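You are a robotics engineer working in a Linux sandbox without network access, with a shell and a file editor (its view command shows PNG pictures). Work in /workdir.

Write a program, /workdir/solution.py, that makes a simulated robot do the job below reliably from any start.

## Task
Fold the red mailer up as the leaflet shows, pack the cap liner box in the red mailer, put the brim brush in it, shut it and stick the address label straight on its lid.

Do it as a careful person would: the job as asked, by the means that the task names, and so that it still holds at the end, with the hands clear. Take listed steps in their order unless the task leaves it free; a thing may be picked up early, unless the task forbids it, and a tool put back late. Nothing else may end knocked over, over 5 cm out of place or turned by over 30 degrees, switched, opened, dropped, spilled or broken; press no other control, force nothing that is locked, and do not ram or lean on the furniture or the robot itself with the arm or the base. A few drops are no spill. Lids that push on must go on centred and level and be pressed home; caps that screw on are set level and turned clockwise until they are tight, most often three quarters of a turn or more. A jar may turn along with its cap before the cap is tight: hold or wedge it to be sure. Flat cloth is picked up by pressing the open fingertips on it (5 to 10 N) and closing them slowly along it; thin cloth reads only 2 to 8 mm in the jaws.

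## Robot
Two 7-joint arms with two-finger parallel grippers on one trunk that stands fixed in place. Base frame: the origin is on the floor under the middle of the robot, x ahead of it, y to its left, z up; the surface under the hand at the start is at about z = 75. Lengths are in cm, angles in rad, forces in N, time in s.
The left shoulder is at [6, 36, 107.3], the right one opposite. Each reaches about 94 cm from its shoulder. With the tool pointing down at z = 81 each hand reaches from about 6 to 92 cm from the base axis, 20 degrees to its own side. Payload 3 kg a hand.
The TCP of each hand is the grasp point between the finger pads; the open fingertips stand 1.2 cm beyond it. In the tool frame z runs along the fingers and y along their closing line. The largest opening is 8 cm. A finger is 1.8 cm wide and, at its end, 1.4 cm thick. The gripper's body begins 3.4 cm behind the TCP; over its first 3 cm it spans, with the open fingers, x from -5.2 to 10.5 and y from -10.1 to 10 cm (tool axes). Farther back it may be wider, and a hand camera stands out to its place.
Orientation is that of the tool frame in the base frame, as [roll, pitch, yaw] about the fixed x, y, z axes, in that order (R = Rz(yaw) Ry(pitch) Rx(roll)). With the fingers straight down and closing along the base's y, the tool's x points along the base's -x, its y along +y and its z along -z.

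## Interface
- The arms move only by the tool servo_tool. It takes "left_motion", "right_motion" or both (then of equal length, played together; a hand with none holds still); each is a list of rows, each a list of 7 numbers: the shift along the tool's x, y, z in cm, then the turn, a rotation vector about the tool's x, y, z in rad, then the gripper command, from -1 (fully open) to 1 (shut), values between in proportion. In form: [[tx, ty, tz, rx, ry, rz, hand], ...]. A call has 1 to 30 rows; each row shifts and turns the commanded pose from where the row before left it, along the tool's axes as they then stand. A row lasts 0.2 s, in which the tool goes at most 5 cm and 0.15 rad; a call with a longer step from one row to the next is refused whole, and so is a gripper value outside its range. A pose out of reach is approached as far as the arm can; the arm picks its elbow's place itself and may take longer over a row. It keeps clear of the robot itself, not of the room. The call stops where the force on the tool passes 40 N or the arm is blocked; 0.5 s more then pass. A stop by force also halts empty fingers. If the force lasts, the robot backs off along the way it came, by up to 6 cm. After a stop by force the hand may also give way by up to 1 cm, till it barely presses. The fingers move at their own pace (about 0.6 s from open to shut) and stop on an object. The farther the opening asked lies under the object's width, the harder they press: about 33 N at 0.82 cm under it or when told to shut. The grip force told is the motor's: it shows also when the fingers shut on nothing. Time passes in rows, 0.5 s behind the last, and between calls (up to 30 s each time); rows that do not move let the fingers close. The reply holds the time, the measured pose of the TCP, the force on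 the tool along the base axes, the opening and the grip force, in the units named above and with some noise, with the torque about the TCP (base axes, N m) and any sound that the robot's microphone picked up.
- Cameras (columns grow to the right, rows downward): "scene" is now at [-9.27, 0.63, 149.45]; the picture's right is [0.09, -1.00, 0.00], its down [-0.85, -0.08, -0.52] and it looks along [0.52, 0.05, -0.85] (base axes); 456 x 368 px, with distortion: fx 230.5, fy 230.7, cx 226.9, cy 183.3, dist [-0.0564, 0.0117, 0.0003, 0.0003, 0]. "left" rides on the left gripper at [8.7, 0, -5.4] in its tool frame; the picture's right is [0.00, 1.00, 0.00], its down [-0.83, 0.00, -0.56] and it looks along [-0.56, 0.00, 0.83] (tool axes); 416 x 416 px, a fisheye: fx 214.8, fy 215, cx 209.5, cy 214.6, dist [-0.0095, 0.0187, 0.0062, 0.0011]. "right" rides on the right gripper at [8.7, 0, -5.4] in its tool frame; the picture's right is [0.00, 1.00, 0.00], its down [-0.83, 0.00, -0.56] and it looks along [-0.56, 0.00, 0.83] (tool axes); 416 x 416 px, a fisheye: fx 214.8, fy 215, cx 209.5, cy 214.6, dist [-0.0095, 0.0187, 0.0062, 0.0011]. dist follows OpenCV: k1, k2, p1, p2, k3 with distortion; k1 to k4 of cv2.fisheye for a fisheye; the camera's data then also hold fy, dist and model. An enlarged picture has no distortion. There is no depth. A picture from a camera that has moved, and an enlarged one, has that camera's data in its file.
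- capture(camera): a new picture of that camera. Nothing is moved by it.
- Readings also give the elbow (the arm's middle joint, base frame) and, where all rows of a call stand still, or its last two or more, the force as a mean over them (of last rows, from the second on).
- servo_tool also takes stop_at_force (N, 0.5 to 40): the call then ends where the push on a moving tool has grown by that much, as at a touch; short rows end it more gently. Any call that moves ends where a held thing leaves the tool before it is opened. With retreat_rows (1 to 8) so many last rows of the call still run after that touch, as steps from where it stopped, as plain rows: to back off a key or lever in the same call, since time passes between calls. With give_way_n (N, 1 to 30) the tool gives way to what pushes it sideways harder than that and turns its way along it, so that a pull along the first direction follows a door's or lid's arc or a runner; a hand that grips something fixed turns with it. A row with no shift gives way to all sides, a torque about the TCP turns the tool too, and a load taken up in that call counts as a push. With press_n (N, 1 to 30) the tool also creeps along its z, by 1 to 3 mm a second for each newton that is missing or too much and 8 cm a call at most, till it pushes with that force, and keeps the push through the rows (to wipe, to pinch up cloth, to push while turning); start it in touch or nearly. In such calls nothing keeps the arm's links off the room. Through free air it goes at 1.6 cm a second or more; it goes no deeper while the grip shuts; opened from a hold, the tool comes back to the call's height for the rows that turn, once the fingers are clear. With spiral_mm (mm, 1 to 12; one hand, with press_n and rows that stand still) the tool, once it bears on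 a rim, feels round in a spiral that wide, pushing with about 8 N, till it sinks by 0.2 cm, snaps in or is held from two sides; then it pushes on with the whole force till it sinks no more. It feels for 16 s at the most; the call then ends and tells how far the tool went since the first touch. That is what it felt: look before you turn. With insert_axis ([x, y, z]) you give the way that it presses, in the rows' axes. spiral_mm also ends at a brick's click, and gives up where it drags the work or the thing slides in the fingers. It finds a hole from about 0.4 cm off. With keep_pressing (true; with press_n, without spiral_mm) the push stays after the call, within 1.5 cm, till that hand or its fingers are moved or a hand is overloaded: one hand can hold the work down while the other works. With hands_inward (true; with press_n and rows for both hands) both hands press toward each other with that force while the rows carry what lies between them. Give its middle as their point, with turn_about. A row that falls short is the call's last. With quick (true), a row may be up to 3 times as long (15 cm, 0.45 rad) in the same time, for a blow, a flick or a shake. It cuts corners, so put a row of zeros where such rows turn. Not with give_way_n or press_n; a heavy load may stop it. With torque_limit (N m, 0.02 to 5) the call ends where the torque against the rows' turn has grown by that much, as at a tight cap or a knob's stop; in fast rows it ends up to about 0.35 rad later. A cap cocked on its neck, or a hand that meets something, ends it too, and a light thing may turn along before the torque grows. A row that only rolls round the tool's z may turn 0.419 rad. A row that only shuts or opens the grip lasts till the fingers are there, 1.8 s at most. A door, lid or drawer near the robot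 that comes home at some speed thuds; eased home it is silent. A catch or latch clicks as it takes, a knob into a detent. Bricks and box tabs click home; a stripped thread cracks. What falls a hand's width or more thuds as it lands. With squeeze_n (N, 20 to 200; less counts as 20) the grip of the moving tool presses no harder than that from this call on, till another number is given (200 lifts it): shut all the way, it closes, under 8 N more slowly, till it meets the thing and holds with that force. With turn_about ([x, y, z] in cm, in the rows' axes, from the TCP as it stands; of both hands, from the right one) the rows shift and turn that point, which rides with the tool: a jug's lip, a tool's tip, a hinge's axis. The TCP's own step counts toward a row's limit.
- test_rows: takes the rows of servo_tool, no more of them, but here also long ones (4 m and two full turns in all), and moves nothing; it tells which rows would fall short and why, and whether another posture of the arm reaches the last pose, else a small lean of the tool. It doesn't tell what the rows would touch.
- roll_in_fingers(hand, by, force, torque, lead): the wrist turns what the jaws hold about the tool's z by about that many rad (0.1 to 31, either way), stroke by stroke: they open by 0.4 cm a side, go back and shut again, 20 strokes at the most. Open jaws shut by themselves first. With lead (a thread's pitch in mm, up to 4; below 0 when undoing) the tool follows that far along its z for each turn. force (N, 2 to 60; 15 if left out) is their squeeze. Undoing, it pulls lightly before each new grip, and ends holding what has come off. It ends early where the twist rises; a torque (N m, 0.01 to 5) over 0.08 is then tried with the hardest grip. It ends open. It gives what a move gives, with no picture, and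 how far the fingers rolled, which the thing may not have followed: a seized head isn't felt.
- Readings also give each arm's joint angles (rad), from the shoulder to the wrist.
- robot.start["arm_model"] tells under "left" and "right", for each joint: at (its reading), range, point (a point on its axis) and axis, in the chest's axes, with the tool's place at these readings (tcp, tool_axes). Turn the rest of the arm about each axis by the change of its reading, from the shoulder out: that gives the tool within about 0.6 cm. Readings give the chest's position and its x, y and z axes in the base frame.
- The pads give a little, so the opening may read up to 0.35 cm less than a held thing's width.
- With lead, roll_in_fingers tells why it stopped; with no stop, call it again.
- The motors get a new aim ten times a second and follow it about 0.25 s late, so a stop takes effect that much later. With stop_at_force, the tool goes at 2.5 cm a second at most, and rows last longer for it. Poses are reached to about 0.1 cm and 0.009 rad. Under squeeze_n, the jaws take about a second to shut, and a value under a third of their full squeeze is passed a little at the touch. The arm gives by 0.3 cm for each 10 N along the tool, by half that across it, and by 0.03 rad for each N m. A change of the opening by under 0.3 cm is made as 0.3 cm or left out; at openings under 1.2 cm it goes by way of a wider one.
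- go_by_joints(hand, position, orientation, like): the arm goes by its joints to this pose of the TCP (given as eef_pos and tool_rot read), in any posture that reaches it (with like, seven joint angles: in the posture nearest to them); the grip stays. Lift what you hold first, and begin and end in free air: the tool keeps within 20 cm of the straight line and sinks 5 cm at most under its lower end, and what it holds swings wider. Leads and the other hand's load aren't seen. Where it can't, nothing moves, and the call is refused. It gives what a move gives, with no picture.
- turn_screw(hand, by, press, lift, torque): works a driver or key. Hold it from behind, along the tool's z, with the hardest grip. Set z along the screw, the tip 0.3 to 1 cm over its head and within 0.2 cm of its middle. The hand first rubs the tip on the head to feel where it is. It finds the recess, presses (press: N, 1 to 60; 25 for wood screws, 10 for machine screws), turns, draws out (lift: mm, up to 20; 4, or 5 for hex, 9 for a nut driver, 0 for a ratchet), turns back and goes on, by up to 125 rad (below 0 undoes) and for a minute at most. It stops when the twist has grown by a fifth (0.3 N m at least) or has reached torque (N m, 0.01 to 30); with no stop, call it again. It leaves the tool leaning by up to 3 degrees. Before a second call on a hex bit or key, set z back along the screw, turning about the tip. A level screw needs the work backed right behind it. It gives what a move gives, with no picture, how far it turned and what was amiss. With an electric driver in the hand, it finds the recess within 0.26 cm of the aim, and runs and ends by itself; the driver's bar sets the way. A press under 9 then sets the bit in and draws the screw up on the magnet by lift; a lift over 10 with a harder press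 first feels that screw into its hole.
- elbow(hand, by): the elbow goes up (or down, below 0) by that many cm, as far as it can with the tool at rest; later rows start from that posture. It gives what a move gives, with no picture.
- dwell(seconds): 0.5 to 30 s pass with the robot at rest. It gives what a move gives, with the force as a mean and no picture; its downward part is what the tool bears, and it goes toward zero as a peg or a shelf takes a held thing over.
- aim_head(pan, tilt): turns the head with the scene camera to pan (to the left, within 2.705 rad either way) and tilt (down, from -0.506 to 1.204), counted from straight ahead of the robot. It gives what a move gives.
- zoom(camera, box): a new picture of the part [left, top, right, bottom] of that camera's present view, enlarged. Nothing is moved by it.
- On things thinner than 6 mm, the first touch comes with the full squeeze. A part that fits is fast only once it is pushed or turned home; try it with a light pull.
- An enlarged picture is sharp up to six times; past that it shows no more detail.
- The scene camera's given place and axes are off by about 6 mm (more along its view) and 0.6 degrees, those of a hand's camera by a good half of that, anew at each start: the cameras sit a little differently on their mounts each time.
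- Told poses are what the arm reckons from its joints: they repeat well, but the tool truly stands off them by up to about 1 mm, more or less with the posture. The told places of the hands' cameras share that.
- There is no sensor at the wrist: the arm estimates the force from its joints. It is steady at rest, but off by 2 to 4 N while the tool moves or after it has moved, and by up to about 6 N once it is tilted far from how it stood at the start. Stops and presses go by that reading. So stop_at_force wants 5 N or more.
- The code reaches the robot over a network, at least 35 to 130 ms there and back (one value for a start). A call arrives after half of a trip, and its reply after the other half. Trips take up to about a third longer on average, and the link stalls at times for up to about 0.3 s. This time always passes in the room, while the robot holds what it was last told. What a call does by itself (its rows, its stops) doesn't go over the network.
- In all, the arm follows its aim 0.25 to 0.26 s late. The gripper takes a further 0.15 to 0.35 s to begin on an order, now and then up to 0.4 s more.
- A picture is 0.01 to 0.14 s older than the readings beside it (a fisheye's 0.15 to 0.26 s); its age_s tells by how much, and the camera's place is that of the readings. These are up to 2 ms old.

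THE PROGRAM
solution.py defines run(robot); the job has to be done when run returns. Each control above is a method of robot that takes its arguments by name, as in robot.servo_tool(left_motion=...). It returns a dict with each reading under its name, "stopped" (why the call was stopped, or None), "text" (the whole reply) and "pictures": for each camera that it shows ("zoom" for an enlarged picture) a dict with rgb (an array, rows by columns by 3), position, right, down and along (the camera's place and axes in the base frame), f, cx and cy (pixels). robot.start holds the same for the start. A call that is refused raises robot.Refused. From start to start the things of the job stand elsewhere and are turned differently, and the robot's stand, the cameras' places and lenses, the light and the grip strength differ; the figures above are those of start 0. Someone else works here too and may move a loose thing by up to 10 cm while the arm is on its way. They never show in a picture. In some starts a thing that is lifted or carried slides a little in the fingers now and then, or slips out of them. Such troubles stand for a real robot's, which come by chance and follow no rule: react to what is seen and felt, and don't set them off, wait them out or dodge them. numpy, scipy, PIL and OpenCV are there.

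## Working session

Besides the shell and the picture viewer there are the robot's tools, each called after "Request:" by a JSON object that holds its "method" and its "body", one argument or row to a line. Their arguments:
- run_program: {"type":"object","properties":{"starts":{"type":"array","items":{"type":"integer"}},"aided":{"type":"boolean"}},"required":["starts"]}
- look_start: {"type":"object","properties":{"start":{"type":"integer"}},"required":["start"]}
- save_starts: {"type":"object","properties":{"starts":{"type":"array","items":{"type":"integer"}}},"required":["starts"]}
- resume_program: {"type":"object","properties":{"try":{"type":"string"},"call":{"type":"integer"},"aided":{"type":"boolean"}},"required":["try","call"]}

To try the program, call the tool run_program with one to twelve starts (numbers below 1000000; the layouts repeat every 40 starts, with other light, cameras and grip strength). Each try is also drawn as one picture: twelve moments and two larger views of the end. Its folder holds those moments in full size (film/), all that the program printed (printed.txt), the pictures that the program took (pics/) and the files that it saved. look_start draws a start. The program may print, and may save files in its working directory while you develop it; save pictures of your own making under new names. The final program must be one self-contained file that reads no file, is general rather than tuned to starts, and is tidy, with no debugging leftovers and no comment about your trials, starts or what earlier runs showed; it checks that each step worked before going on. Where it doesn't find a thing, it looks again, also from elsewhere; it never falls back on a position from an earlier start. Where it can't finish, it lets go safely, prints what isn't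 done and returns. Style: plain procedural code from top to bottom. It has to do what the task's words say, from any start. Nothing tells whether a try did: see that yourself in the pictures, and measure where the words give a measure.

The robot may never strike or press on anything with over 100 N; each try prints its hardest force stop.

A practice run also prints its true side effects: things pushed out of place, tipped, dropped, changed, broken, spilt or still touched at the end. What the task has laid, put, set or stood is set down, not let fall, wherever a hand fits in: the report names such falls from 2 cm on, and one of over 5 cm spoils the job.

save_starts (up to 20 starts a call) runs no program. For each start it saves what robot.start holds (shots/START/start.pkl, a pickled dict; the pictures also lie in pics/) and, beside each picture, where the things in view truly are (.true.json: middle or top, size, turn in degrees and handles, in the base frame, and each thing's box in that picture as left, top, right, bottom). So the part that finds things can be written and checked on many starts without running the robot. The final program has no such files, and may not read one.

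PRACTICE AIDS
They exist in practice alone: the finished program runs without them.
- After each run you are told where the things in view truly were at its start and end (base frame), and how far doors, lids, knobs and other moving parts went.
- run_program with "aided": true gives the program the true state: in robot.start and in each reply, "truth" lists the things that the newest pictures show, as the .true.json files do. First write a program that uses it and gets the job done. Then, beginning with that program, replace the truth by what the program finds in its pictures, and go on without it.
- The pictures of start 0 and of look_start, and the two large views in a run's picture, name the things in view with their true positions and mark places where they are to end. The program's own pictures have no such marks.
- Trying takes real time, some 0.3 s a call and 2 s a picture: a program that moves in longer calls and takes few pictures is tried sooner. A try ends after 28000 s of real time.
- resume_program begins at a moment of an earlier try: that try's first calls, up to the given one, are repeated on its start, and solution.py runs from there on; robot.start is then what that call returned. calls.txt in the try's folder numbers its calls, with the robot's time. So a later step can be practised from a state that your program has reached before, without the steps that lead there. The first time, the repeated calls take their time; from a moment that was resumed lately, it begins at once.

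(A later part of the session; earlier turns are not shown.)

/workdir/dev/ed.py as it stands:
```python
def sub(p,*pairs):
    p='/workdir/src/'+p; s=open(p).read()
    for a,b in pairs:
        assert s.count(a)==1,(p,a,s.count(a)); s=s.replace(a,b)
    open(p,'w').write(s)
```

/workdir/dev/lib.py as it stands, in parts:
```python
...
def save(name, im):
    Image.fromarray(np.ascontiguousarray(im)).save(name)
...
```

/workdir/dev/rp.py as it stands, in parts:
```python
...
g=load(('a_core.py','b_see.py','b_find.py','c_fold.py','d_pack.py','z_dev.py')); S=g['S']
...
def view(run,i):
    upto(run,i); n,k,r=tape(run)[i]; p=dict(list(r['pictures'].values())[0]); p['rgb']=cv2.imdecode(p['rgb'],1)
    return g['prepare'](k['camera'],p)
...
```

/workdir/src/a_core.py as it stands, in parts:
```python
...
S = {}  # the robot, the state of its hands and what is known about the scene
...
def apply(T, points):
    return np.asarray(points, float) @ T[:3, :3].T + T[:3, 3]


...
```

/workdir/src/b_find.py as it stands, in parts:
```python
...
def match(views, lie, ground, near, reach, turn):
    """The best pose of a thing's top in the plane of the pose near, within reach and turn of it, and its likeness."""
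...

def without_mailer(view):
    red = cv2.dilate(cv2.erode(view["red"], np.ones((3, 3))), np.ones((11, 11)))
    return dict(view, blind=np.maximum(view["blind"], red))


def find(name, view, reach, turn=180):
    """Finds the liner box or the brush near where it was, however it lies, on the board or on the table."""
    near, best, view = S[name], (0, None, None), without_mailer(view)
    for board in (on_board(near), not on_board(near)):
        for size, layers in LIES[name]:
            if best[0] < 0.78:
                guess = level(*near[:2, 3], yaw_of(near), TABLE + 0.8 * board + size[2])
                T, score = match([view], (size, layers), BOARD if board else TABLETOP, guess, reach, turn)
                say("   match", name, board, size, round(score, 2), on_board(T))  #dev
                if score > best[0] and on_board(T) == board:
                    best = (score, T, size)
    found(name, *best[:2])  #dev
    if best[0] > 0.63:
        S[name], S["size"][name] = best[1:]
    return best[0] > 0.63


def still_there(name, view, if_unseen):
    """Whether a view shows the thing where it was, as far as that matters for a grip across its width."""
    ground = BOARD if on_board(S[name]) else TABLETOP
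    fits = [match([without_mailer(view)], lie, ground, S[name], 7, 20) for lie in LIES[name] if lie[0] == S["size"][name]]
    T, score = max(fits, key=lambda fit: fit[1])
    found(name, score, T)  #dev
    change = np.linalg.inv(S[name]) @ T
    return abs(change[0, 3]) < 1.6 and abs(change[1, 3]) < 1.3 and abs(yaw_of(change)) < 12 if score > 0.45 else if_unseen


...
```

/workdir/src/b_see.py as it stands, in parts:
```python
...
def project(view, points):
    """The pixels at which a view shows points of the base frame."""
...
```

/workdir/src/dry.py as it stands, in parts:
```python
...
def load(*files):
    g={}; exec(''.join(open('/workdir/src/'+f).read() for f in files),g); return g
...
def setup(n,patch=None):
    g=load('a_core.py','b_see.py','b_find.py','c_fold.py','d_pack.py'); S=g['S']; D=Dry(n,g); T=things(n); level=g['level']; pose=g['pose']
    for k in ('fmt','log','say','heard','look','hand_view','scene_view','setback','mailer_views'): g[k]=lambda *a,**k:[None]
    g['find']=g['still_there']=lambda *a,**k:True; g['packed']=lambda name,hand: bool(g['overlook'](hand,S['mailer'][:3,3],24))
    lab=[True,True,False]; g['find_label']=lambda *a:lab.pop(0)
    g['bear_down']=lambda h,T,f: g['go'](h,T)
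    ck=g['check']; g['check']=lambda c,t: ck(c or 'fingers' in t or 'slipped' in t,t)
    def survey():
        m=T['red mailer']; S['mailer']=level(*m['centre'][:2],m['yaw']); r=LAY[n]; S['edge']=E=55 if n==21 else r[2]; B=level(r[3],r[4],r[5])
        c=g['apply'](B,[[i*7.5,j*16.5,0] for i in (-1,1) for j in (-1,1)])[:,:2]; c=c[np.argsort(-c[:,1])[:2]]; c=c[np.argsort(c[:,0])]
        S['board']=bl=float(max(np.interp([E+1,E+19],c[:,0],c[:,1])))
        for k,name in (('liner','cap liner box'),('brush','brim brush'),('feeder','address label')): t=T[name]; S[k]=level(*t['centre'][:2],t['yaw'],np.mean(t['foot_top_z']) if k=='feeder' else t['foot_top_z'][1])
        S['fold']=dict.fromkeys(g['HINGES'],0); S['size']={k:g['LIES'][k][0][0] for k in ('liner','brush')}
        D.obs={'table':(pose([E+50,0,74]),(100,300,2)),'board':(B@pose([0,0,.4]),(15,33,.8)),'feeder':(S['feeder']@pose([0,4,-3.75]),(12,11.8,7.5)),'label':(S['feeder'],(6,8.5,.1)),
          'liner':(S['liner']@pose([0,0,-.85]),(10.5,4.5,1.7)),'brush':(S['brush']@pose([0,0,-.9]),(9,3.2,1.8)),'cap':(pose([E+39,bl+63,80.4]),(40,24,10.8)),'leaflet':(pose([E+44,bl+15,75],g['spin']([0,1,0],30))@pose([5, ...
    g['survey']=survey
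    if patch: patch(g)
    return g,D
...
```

```bash
cd /workdir; cat src/a_core.py
```

```text
"""Fold the red mailer, pack the liner box and the brush, shut it and label it.

Lengths are in cm and angles in degrees unless they go to the robot. The mailer's
frame lies on the table under the middle of its base: x to the right as seen from
its front wall, y toward its lid, z up.
"""
import re
from contextlib import suppress
from itertools import product

import cv2
import numpy as np
from scipy.spatial.transform import Rotation

TABLE = 75.0
HANDS = ("left", "right")
SIGN = {"left": -1, "right": 1}
OTHER = {"left": "right", "right": "left"}
SHOULDER = {"left": np.array([6.0, 36.0]), "right": np.array([6.0, -36.0])}
DOWN = (0, 0, -1)
ELBOW_UP = [0.0, 0.0, 0.0, 2.2, 0.0, 1.0, 0.0]  # joint angles of either arm
ELBOW_OUT = [-0.7, 0.6, 0.9, 2.2, -1.7, 0.7, 0.3]  # of the right arm: keeps its wrist bent while it points ahead

S = {}  # the robot, the state of its hands and what is known about the scene


class Setback(Exception):
    """A step went wrong, and may be tried again from a fresh look."""


class Unfinished(Exception):
    """The job cannot be carried on."""


def check(condition, trouble):
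    if not condition:
        raise Setback(trouble)


# ---------------------------------------------------------------- geometry

def sind(a):
    return np.sin(np.radians(a))


def cosd(a):
    return np.cos(np.radians(a))


def unit(v):
    return np.asarray(v, float) / np.linalg.norm(v)


def spin(axis, angle):
    return Rotation.from_rotvec(unit(axis) * np.radians(angle)).as_matrix()


def pose(place, axes=np.eye(3)):
    T = np.eye(4)
    T[:3, :3], T[:3, 3] = axes, place
    return T


def level(x, y, yaw, z=TABLE):
    return pose([x, y, z], spin([0, 0, 1], yaw))


def yaw_of(T):
    return np.degrees(np.arctan2(T[1, 0], T[0, 0]))


def apply(T, points):
    return np.asarray(points, float) @ T[:3, :3].T + T[:3, 3]


def between(A, B, share):
    twist = Rotation.from_matrix(A[:3, :3].T @ B[:3, :3]).as_rotvec()
    return pose(A[:3, 3] + share * (B[:3, 3] - A[:3, 3]),
                A[:3, :3] @ Rotation.from_rotvec(share * twist).as_matrix())


def gap(A, B):
    """Distance (cm) and turn (rad) between two poses."""
    return (np.linalg.norm(A[:3, 3] - B[:3, 3]),
            Rotation.from_matrix(A[:3, :3].T @ B[:3, :3]).magnitude())


def tool(tips, along, closing, frame=None):
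    """Tool pose from the fingertips' place, the fingers' direction and their closing line.

    All are given in the mailer's frame unless another is named. The hand's camera
    comes to lie on the side of closing x along.
    """
    z = unit(along)
    x = unit(np.cross(closing, z))
    T = pose(np.asarray(tips, float) - 1.2 * z, np.column_stack([x, np.cross(z, x), z]))
    return (S["mailer"] if frame is None else frame) @ T


def raised(T, height):
    return pose([0, 0, height]) @ T


def shifted(T, offset):
    """T moved along the mailer's axes."""
    return pose(S["mailer"][:3, :3] @ offset) @ T


def drawn_back(T, length):
    return T @ pose([0, 0, -length])


def leaned(T, angle):
    """T turned about the fingertips so that the wrist goes toward the camera's side."""
    return T @ pose([0, 0, 1.2], spin([0, 1, 0], -angle)) @ pose([0, 0, -1.2])


# ---------------------------------------------------------------- moving the hands

def read(reply):
    for hand in HANDS:
        axes = Rotation.from_euler("xyz", reply[hand + "_tool_rot"]).as_matrix()
        S["at"][hand] = pose(reply[hand + "_eef_pos"], axes)
        S["force"][hand] = np.array(reply[hand + "_wrist_force"], float)
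        S["width"][hand] = reply[hand + "_width"]
        S["wound"][hand] = abs(reply[hand + "_joint angles"][0]) > 1.5 or abs(reply[hand + "_joint angles"][2]) > 0.95
        S["elbow"][hand] = np.array(reply[hand + "_elbow"], float)
    S["clicks"] += "click" in reply["text"]
    S["last"] = reply  #dev


def aim(hand):
    return S["aim"][hand]


def risen(hand, height):
    """The hand's aim, lifted to at least that height over the table."""
    return raised(aim(hand), max(TABLE + height - aim(hand)[2, 3], 0))


def wait(seconds):
    """Rests, and draws the aim of each unloaded hand toward where that hand has settled."""
    read(S["robot"].dwell(seconds=seconds))
    for hand in HANDS:
        if np.linalg.norm(S["force"][hand]) < 4:
            S["aim"][hand] = between(aim(hand), S["at"][hand], 0.3)


def loaded(hand):
    return S["load"] is not None and S["load"]["hand"] == hand


def check_load():
    check(S["width"][S["load"]["hand"]] > 1, f"the {S['load']['name']} has slipped out")


def into_rows(ways, step, turn):
    """Cuts the hands' ways into equally many (pose, opening) rows."""
    last = {hand: (aim(hand), S["opening"][hand]) for hand in ways}
    rows = {hand: [] for hand in ways}
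    for i in range(max(map(len, ways.values()))):
        goal = {}
        for hand, way in ways.items():
            point = way[min(i, len(way) - 1)]
            goal[hand] = point if isinstance(point, tuple) else (point, last[hand][1])
        size = max(max(np.divide(gap(last[hand][0], goal[hand][0]), (step, turn))) for hand in ways)
        count = max(1, int(np.ceil(size - 1e-6)))
        for hand in ways:
            (A, a), (B, b) = last[hand], goal[hand]
            rows[hand] += [(between(A, B, k / count), a + (b - a) * k / count) for k in range(1, count + 1)]
        last = goal
    return rows


def move(ways, step=4.0, turn=0.145, retries=1, **options):
    """Takes each hand named along its list of poses or (pose, opening) pairs.

    step and turn are the most it does in one row. After a stop it goes on as often
    as retries allows; a flap that springs out of the jaws counts for little.
    """
    while True:
        rows = into_rows(ways, step, turn)
        motions = {}
        for hand in rows:
            motions[hand + "_motion"] = []
            for T, opening in rows[hand][:30]:
                D = np.linalg.inv(aim(hand)) @ T
                opening = 0 if loaded(hand) else opening
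                grip = np.clip(1 - opening / 4, -1, 1)
                row = [*D[:3, 3], *Rotation.from_matrix(D[:3, :3]).as_rotvec(), grip]
                motions[hand + "_motion"].append([float(v) for v in row])
                S["aim"][hand], S["opening"][hand] = T, opening
        reply = S["robot"].servo_tool(**motions, **options)
        read(reply)
        heard(reply)  #dev
        missed = False
        for hand in HANDS:
            short = any(key.startswith(hand + " hand") for key in reply)
            if reply["stopped"] or short:
                missed |= short and max(np.divide(gap(S["at"][hand], aim(hand)), (1.5, 0.1))) > 1
                S["aim"][hand] = S["at"][hand]
        done = 30
        if reply["stopped"]:
            retries -= 0.2 if "left the tool" in reply["stopped"] else 1
            row = re.search(r"row (\d+)", reply["stopped"])
            done = int(row.group(1)) - 1 if row else 0
            if S["load"] and S["load"]["name"] != "label":
                wait(1)
                check_load()
        check(retries >= 0 and not missed, reply["stopped"] or "a hand could not go its way")
        ways = {hand: rows[hand][done:] for hand in rows}
        if not any(ways.values()):
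            return


def go(hand, *way, **options):
    move({hand: list(way)}, **options)


def jaws(hand, opening, rows=1, **options):
    go(hand, *[(aim(hand), opening)] * rows, **options)


def route(hand, T, opening, lift):
    """Up, over and down to T; a long turn goes with the camera toward the robot."""
    A = aim(hand)
    height = max(A[2, 3], T[2, 3]) + lift
    way = [raised(A, height - A[2, 3]), raised(T, height - T[2, 3]), T]
    if gap(A, T)[1] > 1.9:
        way.insert(1, tool([*(A[:2, 3] + T[:2, 3]) / 2, height - 1.2], DOWN, [0, 1, 0], np.eye(4)))
    return [(P, opening) for P in way]


def travel(hand, T, opening, lift=3.0):
    go(hand, *route(hand, T, opening, lift), step=4.5)


def go_in_posture(hand, T, like):
    """Goes to T by the joints, in the posture nearest to the one given."""
    angles = Rotation.from_matrix(T[:3, :3]).as_euler("xyz")
    try:
        read(S["robot"].go_by_joints(hand=hand, position=T[:3, 3].tolist(), orientation=angles.tolist(), like=like))
    except S["robot"].Refused:
        print(f"The {hand} arm keeps its posture.")
    S["aim"][hand] = S["at"][hand]


def easing_down(T):
    return [raised(T, z) for z in (0.8, 0.45, 0.28, 0.14, 0)]


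def lift_off(hand, height):
    go(hand, *[raised(aim(hand), z) for z in (0.4, 0.9, 1.8, height)], step=3)


def let_go(hand, opening=3.0):
    jaws(hand, opening)
    go(hand, drawn_back(aim(hand), 5), step=3)


def within_reach(hand, T):
    """T moved toward or away from the shoulder till the arm gets there with ease."""
    out = T[:2, 3] - SHOULDER[hand]
    distance = np.linalg.norm(out)
    return pose([*(out * (np.clip(distance, 40, 75) / distance - 1)), 0]) @ T


def parked(hand, y=-5, z=21):
    """Beside the mailer and above it, with the camera looking in at it."""
    s = SIGN[hand]
    T = tool([19 * s, y, z], DOWN, [0, -s, 0], level(*S["mailer"][:2, 3], np.clip(yaw_of(S["mailer"]), -125, -55)))
    return pose([max(45 - T[0, 3], 0), 0, 0]) @ T


def park(*hands):
    move({hand: [raised(aim(hand), 4), (parked(hand), 8)] for hand in hands})
```

```bash
cd /workdir/dev; rm -rf bak15; cp -r ../src bak15; cat > t204.py <<'E'
from rp import *
import json
def pv(f):
    p=json.load(open(f+'.json')); p['rgb']=cv2.imread(f+'.png')[...,::-1].copy()
    F=g['pose'](p['position'],np.column_stack([p[k] for k in('right','down','along')]))
    cam=g['pose']([8.7,0,-5.4],np.array([[0,1,0],[-.828,0,-.561],[-.561,0,.828]]).T)
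    S.update(at={'right':F@np.linalg.inv(cam),'left':g['pose']([50,80,130])},width={'left':8,'right':8},elbow={'left':np.array([0,60,140.]),'right':np.array([0,-36,140.])})
    return g['prepare']('right',p)
S['correction']={c:np.eye(4) for c in('left','right','scene')}
g['say']=print; g['found']=lambda *a:None
V=[pv(f'../runs/099_start204/pics/{n}_right') for n in(386,390,395)]
S['feeder']=g['level'](63.6,-12.3,-90,83.3); print(g['find_label'](V,3,20),S['feeder'][:3,3],g['yaw_of'](S['feeder']))
for v,r in zip(V,(12,20,20)):
    S['liner']=g['level'](52.6,-13,-90,77.5); S['size']={}
    t=time.time(); print(g['find']('liner',v,r),S['liner'][:3,3],g['yaw_of'](S['liner']),time.time()-t)
E
python t204.py
```

```text
True [ 63.4  -12.26  83.3 ] -90.5
   match liner True (10.5, 4.5, 1.7) 0.57 True
   match liner True (10.5, 4.5, 1.7) 0.24 True
   match liner False (10.5, 4.5, 1.7) 0.57 True
   match liner False (10.5, 4.5, 1.7) 0.29 True
False [ 52.6 -13.   77.5] -89.99999999999999 7.126713037490845
   match liner True (10.5, 4.5, 1.7) 0.6 True
   match liner True (10.5, 4.5, 1.7) 0.23 True
   match liner False (10.5, 4.5, 1.7) 0.59 True
   match liner False (10.5, 4.5, 1.7) 0.27 True
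False [ 52.6 -13.   77.5] -89.99999999999999 15.385166645050049
   match liner True (10.5, 4.5, 1.7) 0.45 True
   match liner True (10.5, 4.5, 1.7) 0.32 True
   match liner False (10.5, 4.5, 1.7) 0.41 True
   match liner False (10.5, 4.5, 1.7) 0.39 True
False [ 52.6 -13.   77.5] -89.99999999999999 13.942198753356934
```

```bash
cd /workdir/dev; python - <<'E'
from ed import sub
sub('b_find.py',
('''def without_mailer(view):
    red = cv2.dilate(cv2.erode(view["red"], np.ones((3, 3))), np.ones((11, 11)))
    return dict(view, blind=np.maximum(view["blind"], red))
''','''def without_neighbours(view):
    """The view with the mailer left out, and with the feeder and its label counting for little."""
    red = cv2.dilate(cv2.erode(view["red"], np.ones((3, 3))), np.ones((11, 11)))
    feeder = np.zeros_like(red)
    for x, ys, zs in ((6, (-1.9, 9.9), (-7.5, 0)), (3, (-4.25, 4.25), (0, 0.4))):
        pixels = project(view, apply(S["feeder"], list(product(np.linspace(-x, x, 5), ys, zs))))
        cv2.fillConvexPoly(feeder, cv2.convexHull(np.int32(pixels.clip(-2000, 2000))), 0.7)
    return dict(view, blind=np.maximum.reduce([view["blind"], red, feeder]))
'''),
('(0, None, None), without_mailer(view)','(0, None, None), without_neighbours(view)'),
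('match([without_mailer(view)]','match([without_neighbours(view)]'))
E
grep -n "without_" ../src/*.py; python t204.py
```

```text
../src/b_find.py:81:def without_neighbours(view):
../src/b_find.py:93:    near, best, view = S[name], (0, None, None), without_neighbours(view)
../src/b_find.py:111:    fits = [match([without_neighbours(view)], lie, ground, S[name], 7, 20) for lie in LIES[name] if lie[0] == S["size"][name]]
True [ 63.4  -12.26  83.3 ] -90.5
   match liner True (10.5, 4.5, 1.7) 0.73 True
   match liner True (10.5, 4.5, 1.7) 0.29 True
   match liner False (10.5, 4.5, 1.7) 0.69 True
   match liner False (10.5, 4.5, 1.7) 0.33 True
True [ 59.32 -14.36  77.5 ] -85.49999999999999 6.455190658569336
   match liner True (10.5, 4.5, 1.7) 0.73 True
   match liner True (10.5, 4.5, 1.7) 0.31 True
   match liner False (10.5, 4.5, 1.7) 0.72 True
   match liner False (10.5, 4.5, 1.7) 0.33 True
True [ 59.2  -14.28  77.5 ] -86.49999999999999 14.201874494552612
   match liner True (10.5, 4.5, 1.7) 0.63 True
   match liner True (10.5, 4.5, 1.7) 0.18 False
   match liner False (10.5, 4.5, 1.7) 0.58 True
   match liner False (10.5, 4.5, 1.7) 0.22 False
True [ 59.12 -14.72  77.5 ] -87.0 14.388610124588013
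```

```bash
cd /workdir; ls runs/099_start211/film; tail -60 runs/099_start211/calls.txt | awk '{printf "%s:%s:%s ", $1,$2,$4}'; python -c "
from PIL import Image
import glob
fs=sorted(glob.glob('runs/099_start211/pics/*.png'))[-15:]
print([f[-13:] for f in fs])
W=Image.new('RGB',(400*5,400*3))
for i,f in enumerate(fs): W.paste(Image.open(f).resize((400,400)),((i%5)*400,(i//5)*400))
W.save('m.png')"
```

```text
00_0s.png
01_25s.png
02_69s.png
03_97s.png
04_136s.png
05_178s.png
06_248s.png
07_309s.png
08_435s.png
09_536s.png
10_702s.png
11_744s.png
390:657.1:dwell 391:657.2:capture 392:657.3:capture 393:657.4:zoom 394:659.0:dwell 395:659.1:capture 396:659.1:capture 397:659.2:zoom 398:662.7:servo_tool 399:665.7:servo_tool 400:666.7:dwell 401:666.8:capture 402:666.9:zoom 403:672.4:servo_tool 404:675.3:go_by_joints 405:676.6:servo_tool 406:677.7:dwell 407:677.7:capture 408:680.8:servo_tool 409:682.4:servo_tool 410:683.3:servo_tool 411:686.3:servo_tool 412:687.8:servo_tool 413:688.9:dwell 414:689.0:capture 415:689.0:zoom 416:693.8:servo_tool 417:694.9:dwell 418:694.9:capture 419:695.0:capture 420:695.1:zoom 421:696.7:servo_tool 422:699.3:servo_tool 423:702.3:servo_tool 424:704.2:servo_tool 425:705.8:servo_tool 426:707.0:servo_tool 427:709.6:servo_tool 428:710.9:servo_tool 429:712.8:servo_tool 430:714.6:servo_tool 431:716.4:servo_tool 432:718.1:servo_tool 433:719.9:servo_tool 434:721.7:servo_tool 435:723.4:servo_tool 436:725.0:servo_tool 437:727.3:servo_tool 438:728.4:dwell 439:728.5:capture 440:728.5:capture 441:728.6:zoom 442:732.0:servo_tool 443:733.6:servo_tool 444:734.9:servo_tool 445:737.2:servo_tool 446:738.0:servo_tool 447:738.7:servo_tool 448:741.2:go_by_joints 449:744.1:go_by_joints ['/440_zoom.png', '/442_left.png', '443_right.png', '/444_zoom.png', '449_right.png',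 '/450_zoom.png', '455_right.png', '462_right.png', '/463_zoom.png', '/466_left.png', '467_right.png', '/468_zoom.png', '/488_left.png', '489_right.png', '/490_zoom.png']
```

View /workdir/m.png

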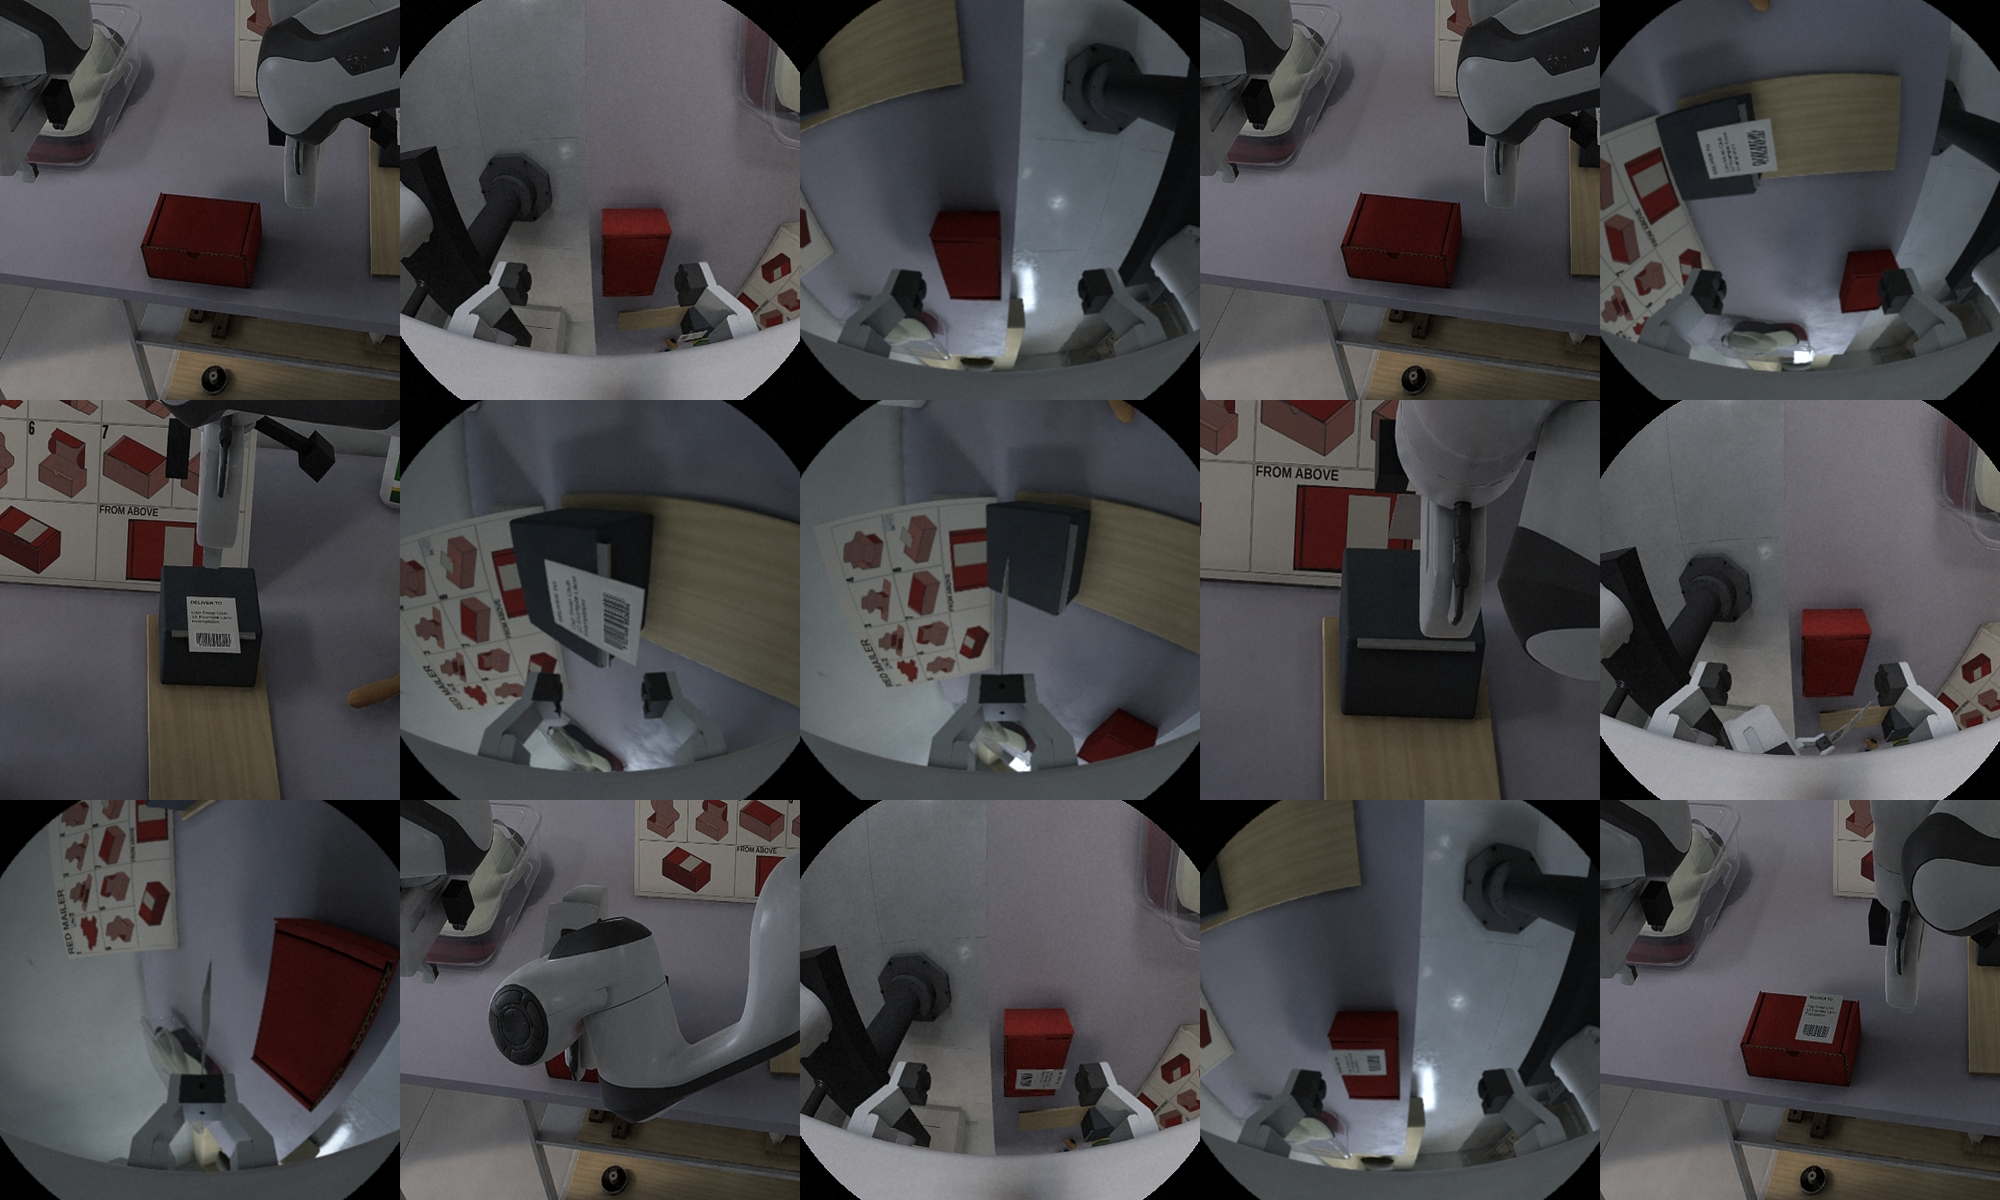

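```bash
cd /workdir; python -c "
from PIL import Image, ImageDraw
import glob, numpy as np
W=Image.new('RGB',(180*11,480*2))
i=0
for s in range(200,212):
    if s==204: continue
    fs=sorted(glob.glob(f'runs/099_start{s}/pics/*_right.png'))
    for j,f in enumerate(fs[-3:-1]):
        im=Image.open(f).crop((178,140,238,300)).resize((180,480),Image.BICUBIC); a=np.array(im)/255.; im=Image.fromarray((255*(a/a.max())**.8).astype('uint8'))
        ImageDraw.Draw(im).text((3,3),str(s)+f[-14:],fill=(255,255,0))
        W.paste(im,(i*180,j*480))
    i+=1
W.save('m.png')"
```

```text
(no output)
```

View /workdir/m.png

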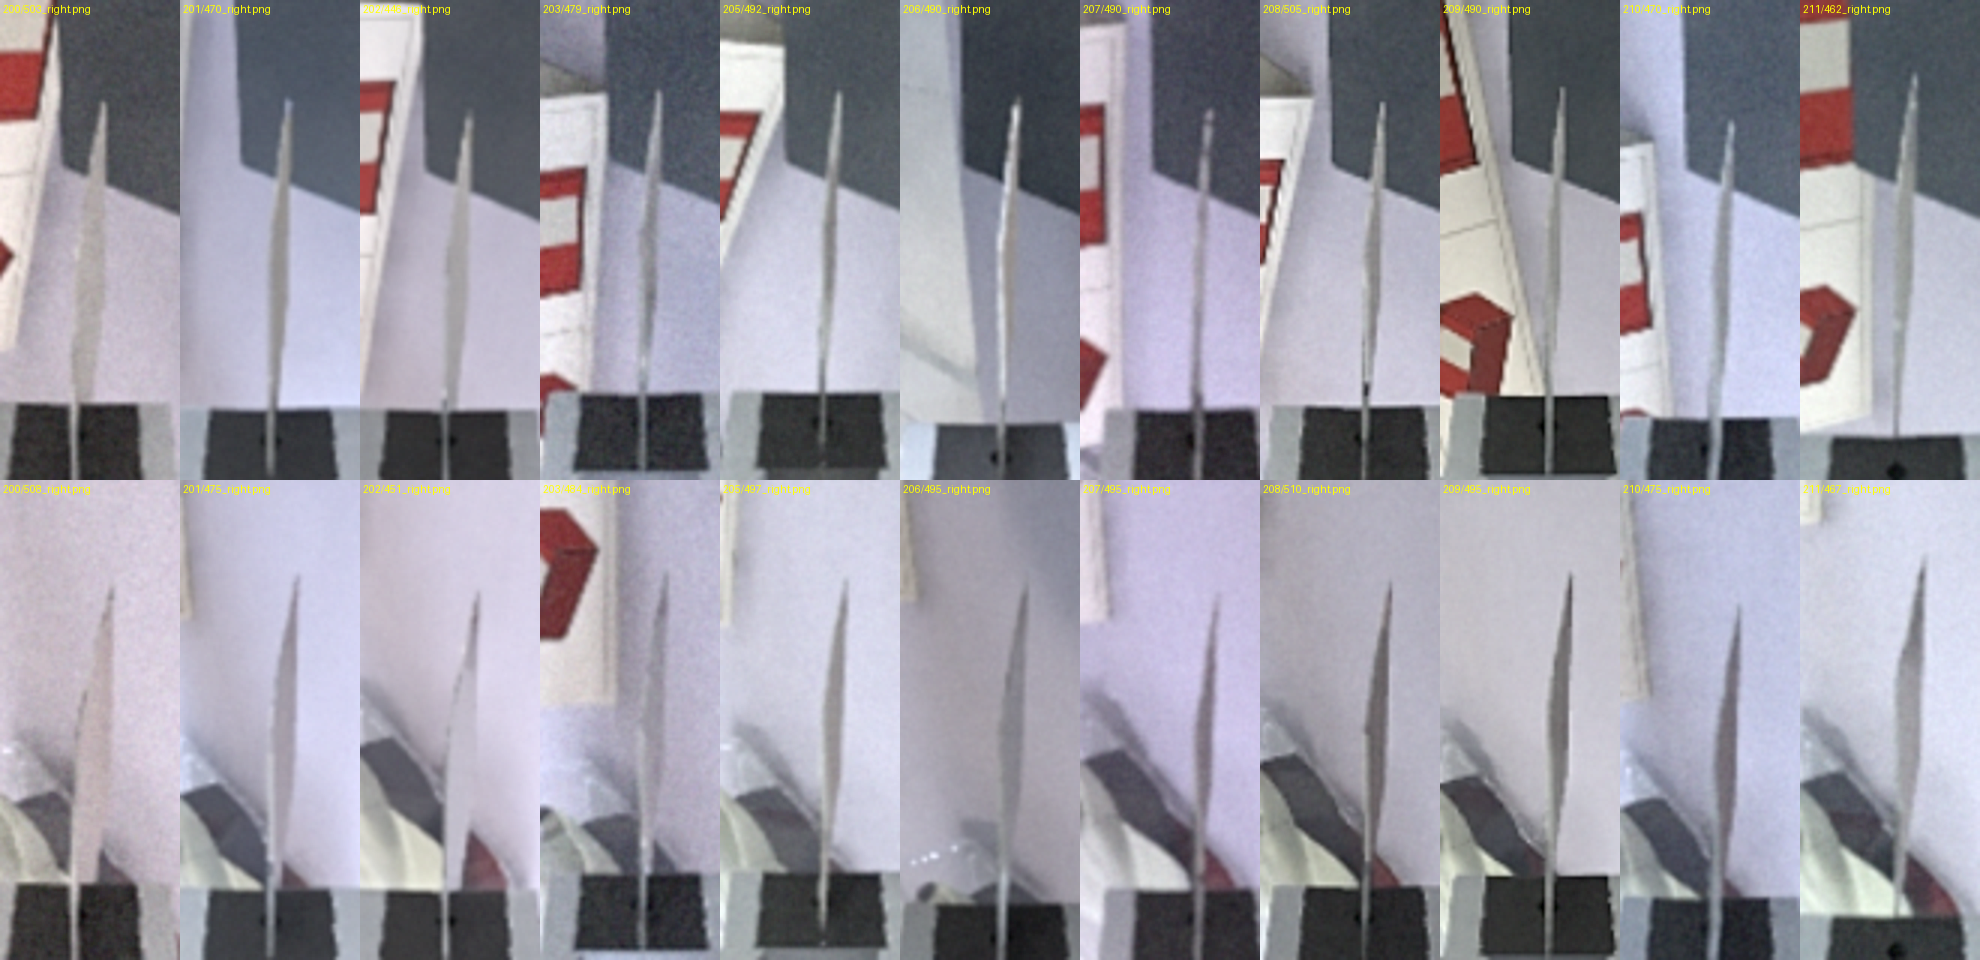

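```bash
cd /workdir/src; ./mk; cat z_dev.py; cat ../dev/tr.py; cat ../sm
```

```text
# ---------------------------------------------------------------- development only
import pickle
SHORT = {"front wall": "front", "back wall": "back", "lid": "lid", "tuck flap": "tuck"}
for _h in HANDS:
    SHORT.update({f"{_h} lid wing": _h + " wing", f"{_h} front ear": _h + " front ear", f"{_h} back ear": _h + " back ear",
                  f"{_h} outer wall": _h + " outer", f"{_h} wall top": _h + " top", f"{_h} inner wall": _h + " inner"})
ABB = {"front": "F", "back": "B", "lid": "lid", "tuck": "tuck"}
for _h in HANDS:
    ABB.update({f"{_h} {a}": _h[0].upper() + b for a, b in (("wing", "w"), ("front ear", "f"), ("back ear", "b"), ("outer", "o"), ("top", "t"), ("inner", "i"))})
NAMES = {"liner": "cap liner box", "brush": "brim brush", "label": "address label"}
TRUTH = {}


def say(*a):
    with open("log.txt", "a") as f: print(*a, file=f)


def fmt(v, n=1):
    return "[" + ",".join(f"{x:.{n}f}" for x in np.ravel(v)) + "]"


def take_truth(r):
    for t in r.get("truth") or []: TRUTH[t["name"]] = t


def true_folds():
    return {v: TRUTH["red mailer " + k]["now"] for k, v in SHORT.items() if "red mailer " + k in TRUTH}


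def true_mailer():
    m = TRUTH["red mailer"]
    return level(*m["centre"][:2], m["yaw"])


def true_thing(k):
    t = TRUTH[NAMES[k]]
    return level(*t["centre"][:2], t["yaw"], np.mean(t["foot_top_z"]) if k == "label" else t["foot_top_z"][1])


def heard(r):
    take_truth(r)
    for line in r["text"].split("\n"):
        if "click" in line or "thud" in line or "crack" in line: say("  >>", S["call"], line[:80])
    for k in r:
        if k.startswith(("left hand", "right hand")): say("  !!", S["call"], k, r[k][:110])
    if r["stopped"]: say("  STOP", S["call"], r["stopped"][:110])
    with open("track.txt", "a") as f:
        print(r["time"], *[x for h in HANDS for x in r[h + "_joint angles"]], file=f)


def log(tag, hands=HANDS):
    r = S["last"]; take_truth(r); Fi = np.linalg.inv(S["mailer"])
    s = f"[{tag}] #{S.get('call')} "
    for h in hands:
        s += f"{h[0].upper()}{fmt((Fi @ S['at'][h] @ [0, 0, 1.2, 1])[:3])} f{fmt(Fi[:3, :3] @ S['force'][h], 0)} w{S['width'][h]} "
    if "red mailer" in TRUTH:
        D = Fi @ true_mailer(); m = TRUTH["red mailer"]
        s += f"d{fmt(D[:2, 3], 2)}{yaw_of(D):.1f} " + (f"tilt{m['tilt']} " if (m.get("tilt") or 0) > 1 else "")
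        now = true_folds(); old = S.setdefault("logged", {})
            if abs(v - old.get(k, 0)) > 1.5: s += f"{ABB[k]}={v:.0f} "; old[k] = v
    say(s)


def true_state():
    f = dict.fromkeys(HINGES, 0); f.update(true_folds()); M = true_mailer()
    return np.r_[M[:2, 3], yaw_of(M), [f[k] for k in HINGES]]


def seen(views, state, share):
    take_truth(S["last"]); old = S.setdefault("logged", {}); s = f"  look #{S.get('call')} q{share:.2f} "
    now = dict(zip(HINGES, state[3:]))
    if "red mailer" in TRUTH:
        d = state - true_state(); d[2] = (d[2] + 180) % 360 - 180; now = true_folds(); err = dict(zip(HINGES, d[3:]))
        s += f"e{fmt(d[:2], 1)}{d[2]:.0f} "
    else:
        err = dict.fromkeys(HINGES, 0); s += fmt(state[:3], 1) + " "
        bad = abs(err[k]) > (4 if k in ("back", "lid") else 15 if k.endswith(("top", "inner")) else 8)
        if abs(v - old.get(k, 0)) > 4 or bad: s += f"{ABB[k]}={v:.0f}" + (f"({err[k]:+.0f}) " if bad else " "); old[k] = v
    say(s)


def found(name, score, T):
    s = f"  found #{S.get('call')} {name} q{score:.2f} "
    if T is not None:
        D = np.linalg.inv(true_thing(name)) @ T if NAMES[name] in TRUTH else T
        s += f"{fmt(D[:3, 3], 2)}{yaw_of(D):.1f}"
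    say(s)


def setback(trouble):
    import traceback
    say(f"SETBACK #{S.get('call')}", str(trouble)[:90], " < ".join(f"{f.name}:{f.lineno}" for f in traceback.extract_tb(trouble.__traceback__)[::-1][1:5]))
    if "red mailer" in TRUTH: log("state")


class Tape:
    """records the replies; replays those of an earlier try up to the resumed call"""
    def __init__(s, robot, path=None, upto=0):
        s.robot, s.Refused, s.old, s.n, s.upto = robot, robot.Refused, [], 0, upto
        if path:
            import glob
            with open(glob.glob(f"/workdir/runs/{path}*/tape.pkl")[0], "rb") as f:
                for _ in range(upto + 1): s.old.append(pickle.load(f))
        s.out = open("tape.pkl", "wb")
        s.start = s.pass_on("start", {}, lambda: robot.start)

    def pass_on(s, name, kw, call):
        if s.old:
            was, _, reply = s.old.pop(0)
            assert was == name, (s.n, was, name)
            for p in (reply.get("pictures") or {}).values(): p["rgb"] = cv2.imdecode(p["rgb"], 1)
            if not s.old: say("--- resumed")
        else:
            reply = call()
        take_truth(reply)
        copy = dict(reply); copy["pictures"] = {k: dict(p, rgb=cv2.imencode(".png", p["rgb"])[1]) for k, p in (reply.get("pictures") or {}).items()}
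        pickle.dump((name, kw, copy), s.out); s.out.flush(); S["call"] = s.n; s.n += 1
        return reply

    def __getattr__(s, name):
        return lambda **kw: s.pass_on(name, kw, lambda: getattr(s.robot, name)(**kw))


REPLAY = (None, 0)
_run = run


def run(robot):
    _run(Tape(robot, *REPLAY))
    if "red mailer" in TRUTH:
        for k in NAMES:
            D = np.linalg.inv(true_mailer()) @ true_thing(k); say("END", k, fmt(D[:3, 3], 2), round(yaw_of(D), 1))
        say("END", " ".join(f"{ABB[k]}={v:.0f}" for k, v in true_folds().items()))
import pickle,sys,glob
run,a,b,names=sys.argv[1],int(sys.argv[2]),int(sys.argv[3]),sys.argv[4:]
f=open(glob.glob(f'/workdir/runs/{run}*/tape.pkl')[0],'rb'); i=0
while i<=b:
    n,k,r=pickle.load(f)
    if i>=a and n not in('capture','zoom'):
        t={x['name']:x for x in r.get('truth') or []}
        print(i,n[:5],r.get('time'),*[f"{h[0].upper()}{[round(x,1) for x in r[h+'_eef_pos']]}w{r[h+'_width']}f{[round(x) for x in r[h+'_wrist_force']]}".replace(' ','') for h in('left','right') if h+'_motion' in k or n!='servo_tool'],*[f"{t[x]['centre']}y{t[x]['yaw']}t{t[x].get('tilt')}".replace(' ','') for x in names if x in t])
    i+=1
#!/bin/bash
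# sm RUN : short summary of a batch
for d in /workdir/runs/$1*; do echo "== $(basename $d) $(tail -1 $d/calls.txt | cut -c1-12) looks<.8: $(grep -oE 'look #[0-9]+ q0\.[0-7][0-9]' $d/log.txt | cut -c6- | head -6| tr '\n' ' ')"
grep -E "SETBACK|thud|crack|!!|STOP" $d/log.txt | grep -v "left the tool" | cut -c1-150 | head -${2:-6}
echo "  $(grep -E 'found|packed' $d/log.txt | sed -E 's/ *found #[0-9]+ (..)[a-z]* q0/\1/; s/ \[.*//; s/ *packed\? (..)[a-z]* /P\1/' | head -24| tr '\n' ' ') press:$(grep -c '^\[press' $d/log.txt)"; grep END $d/log.txt | cut -c5-46 | tr '\n' ' '; echo; done; date +%T
```

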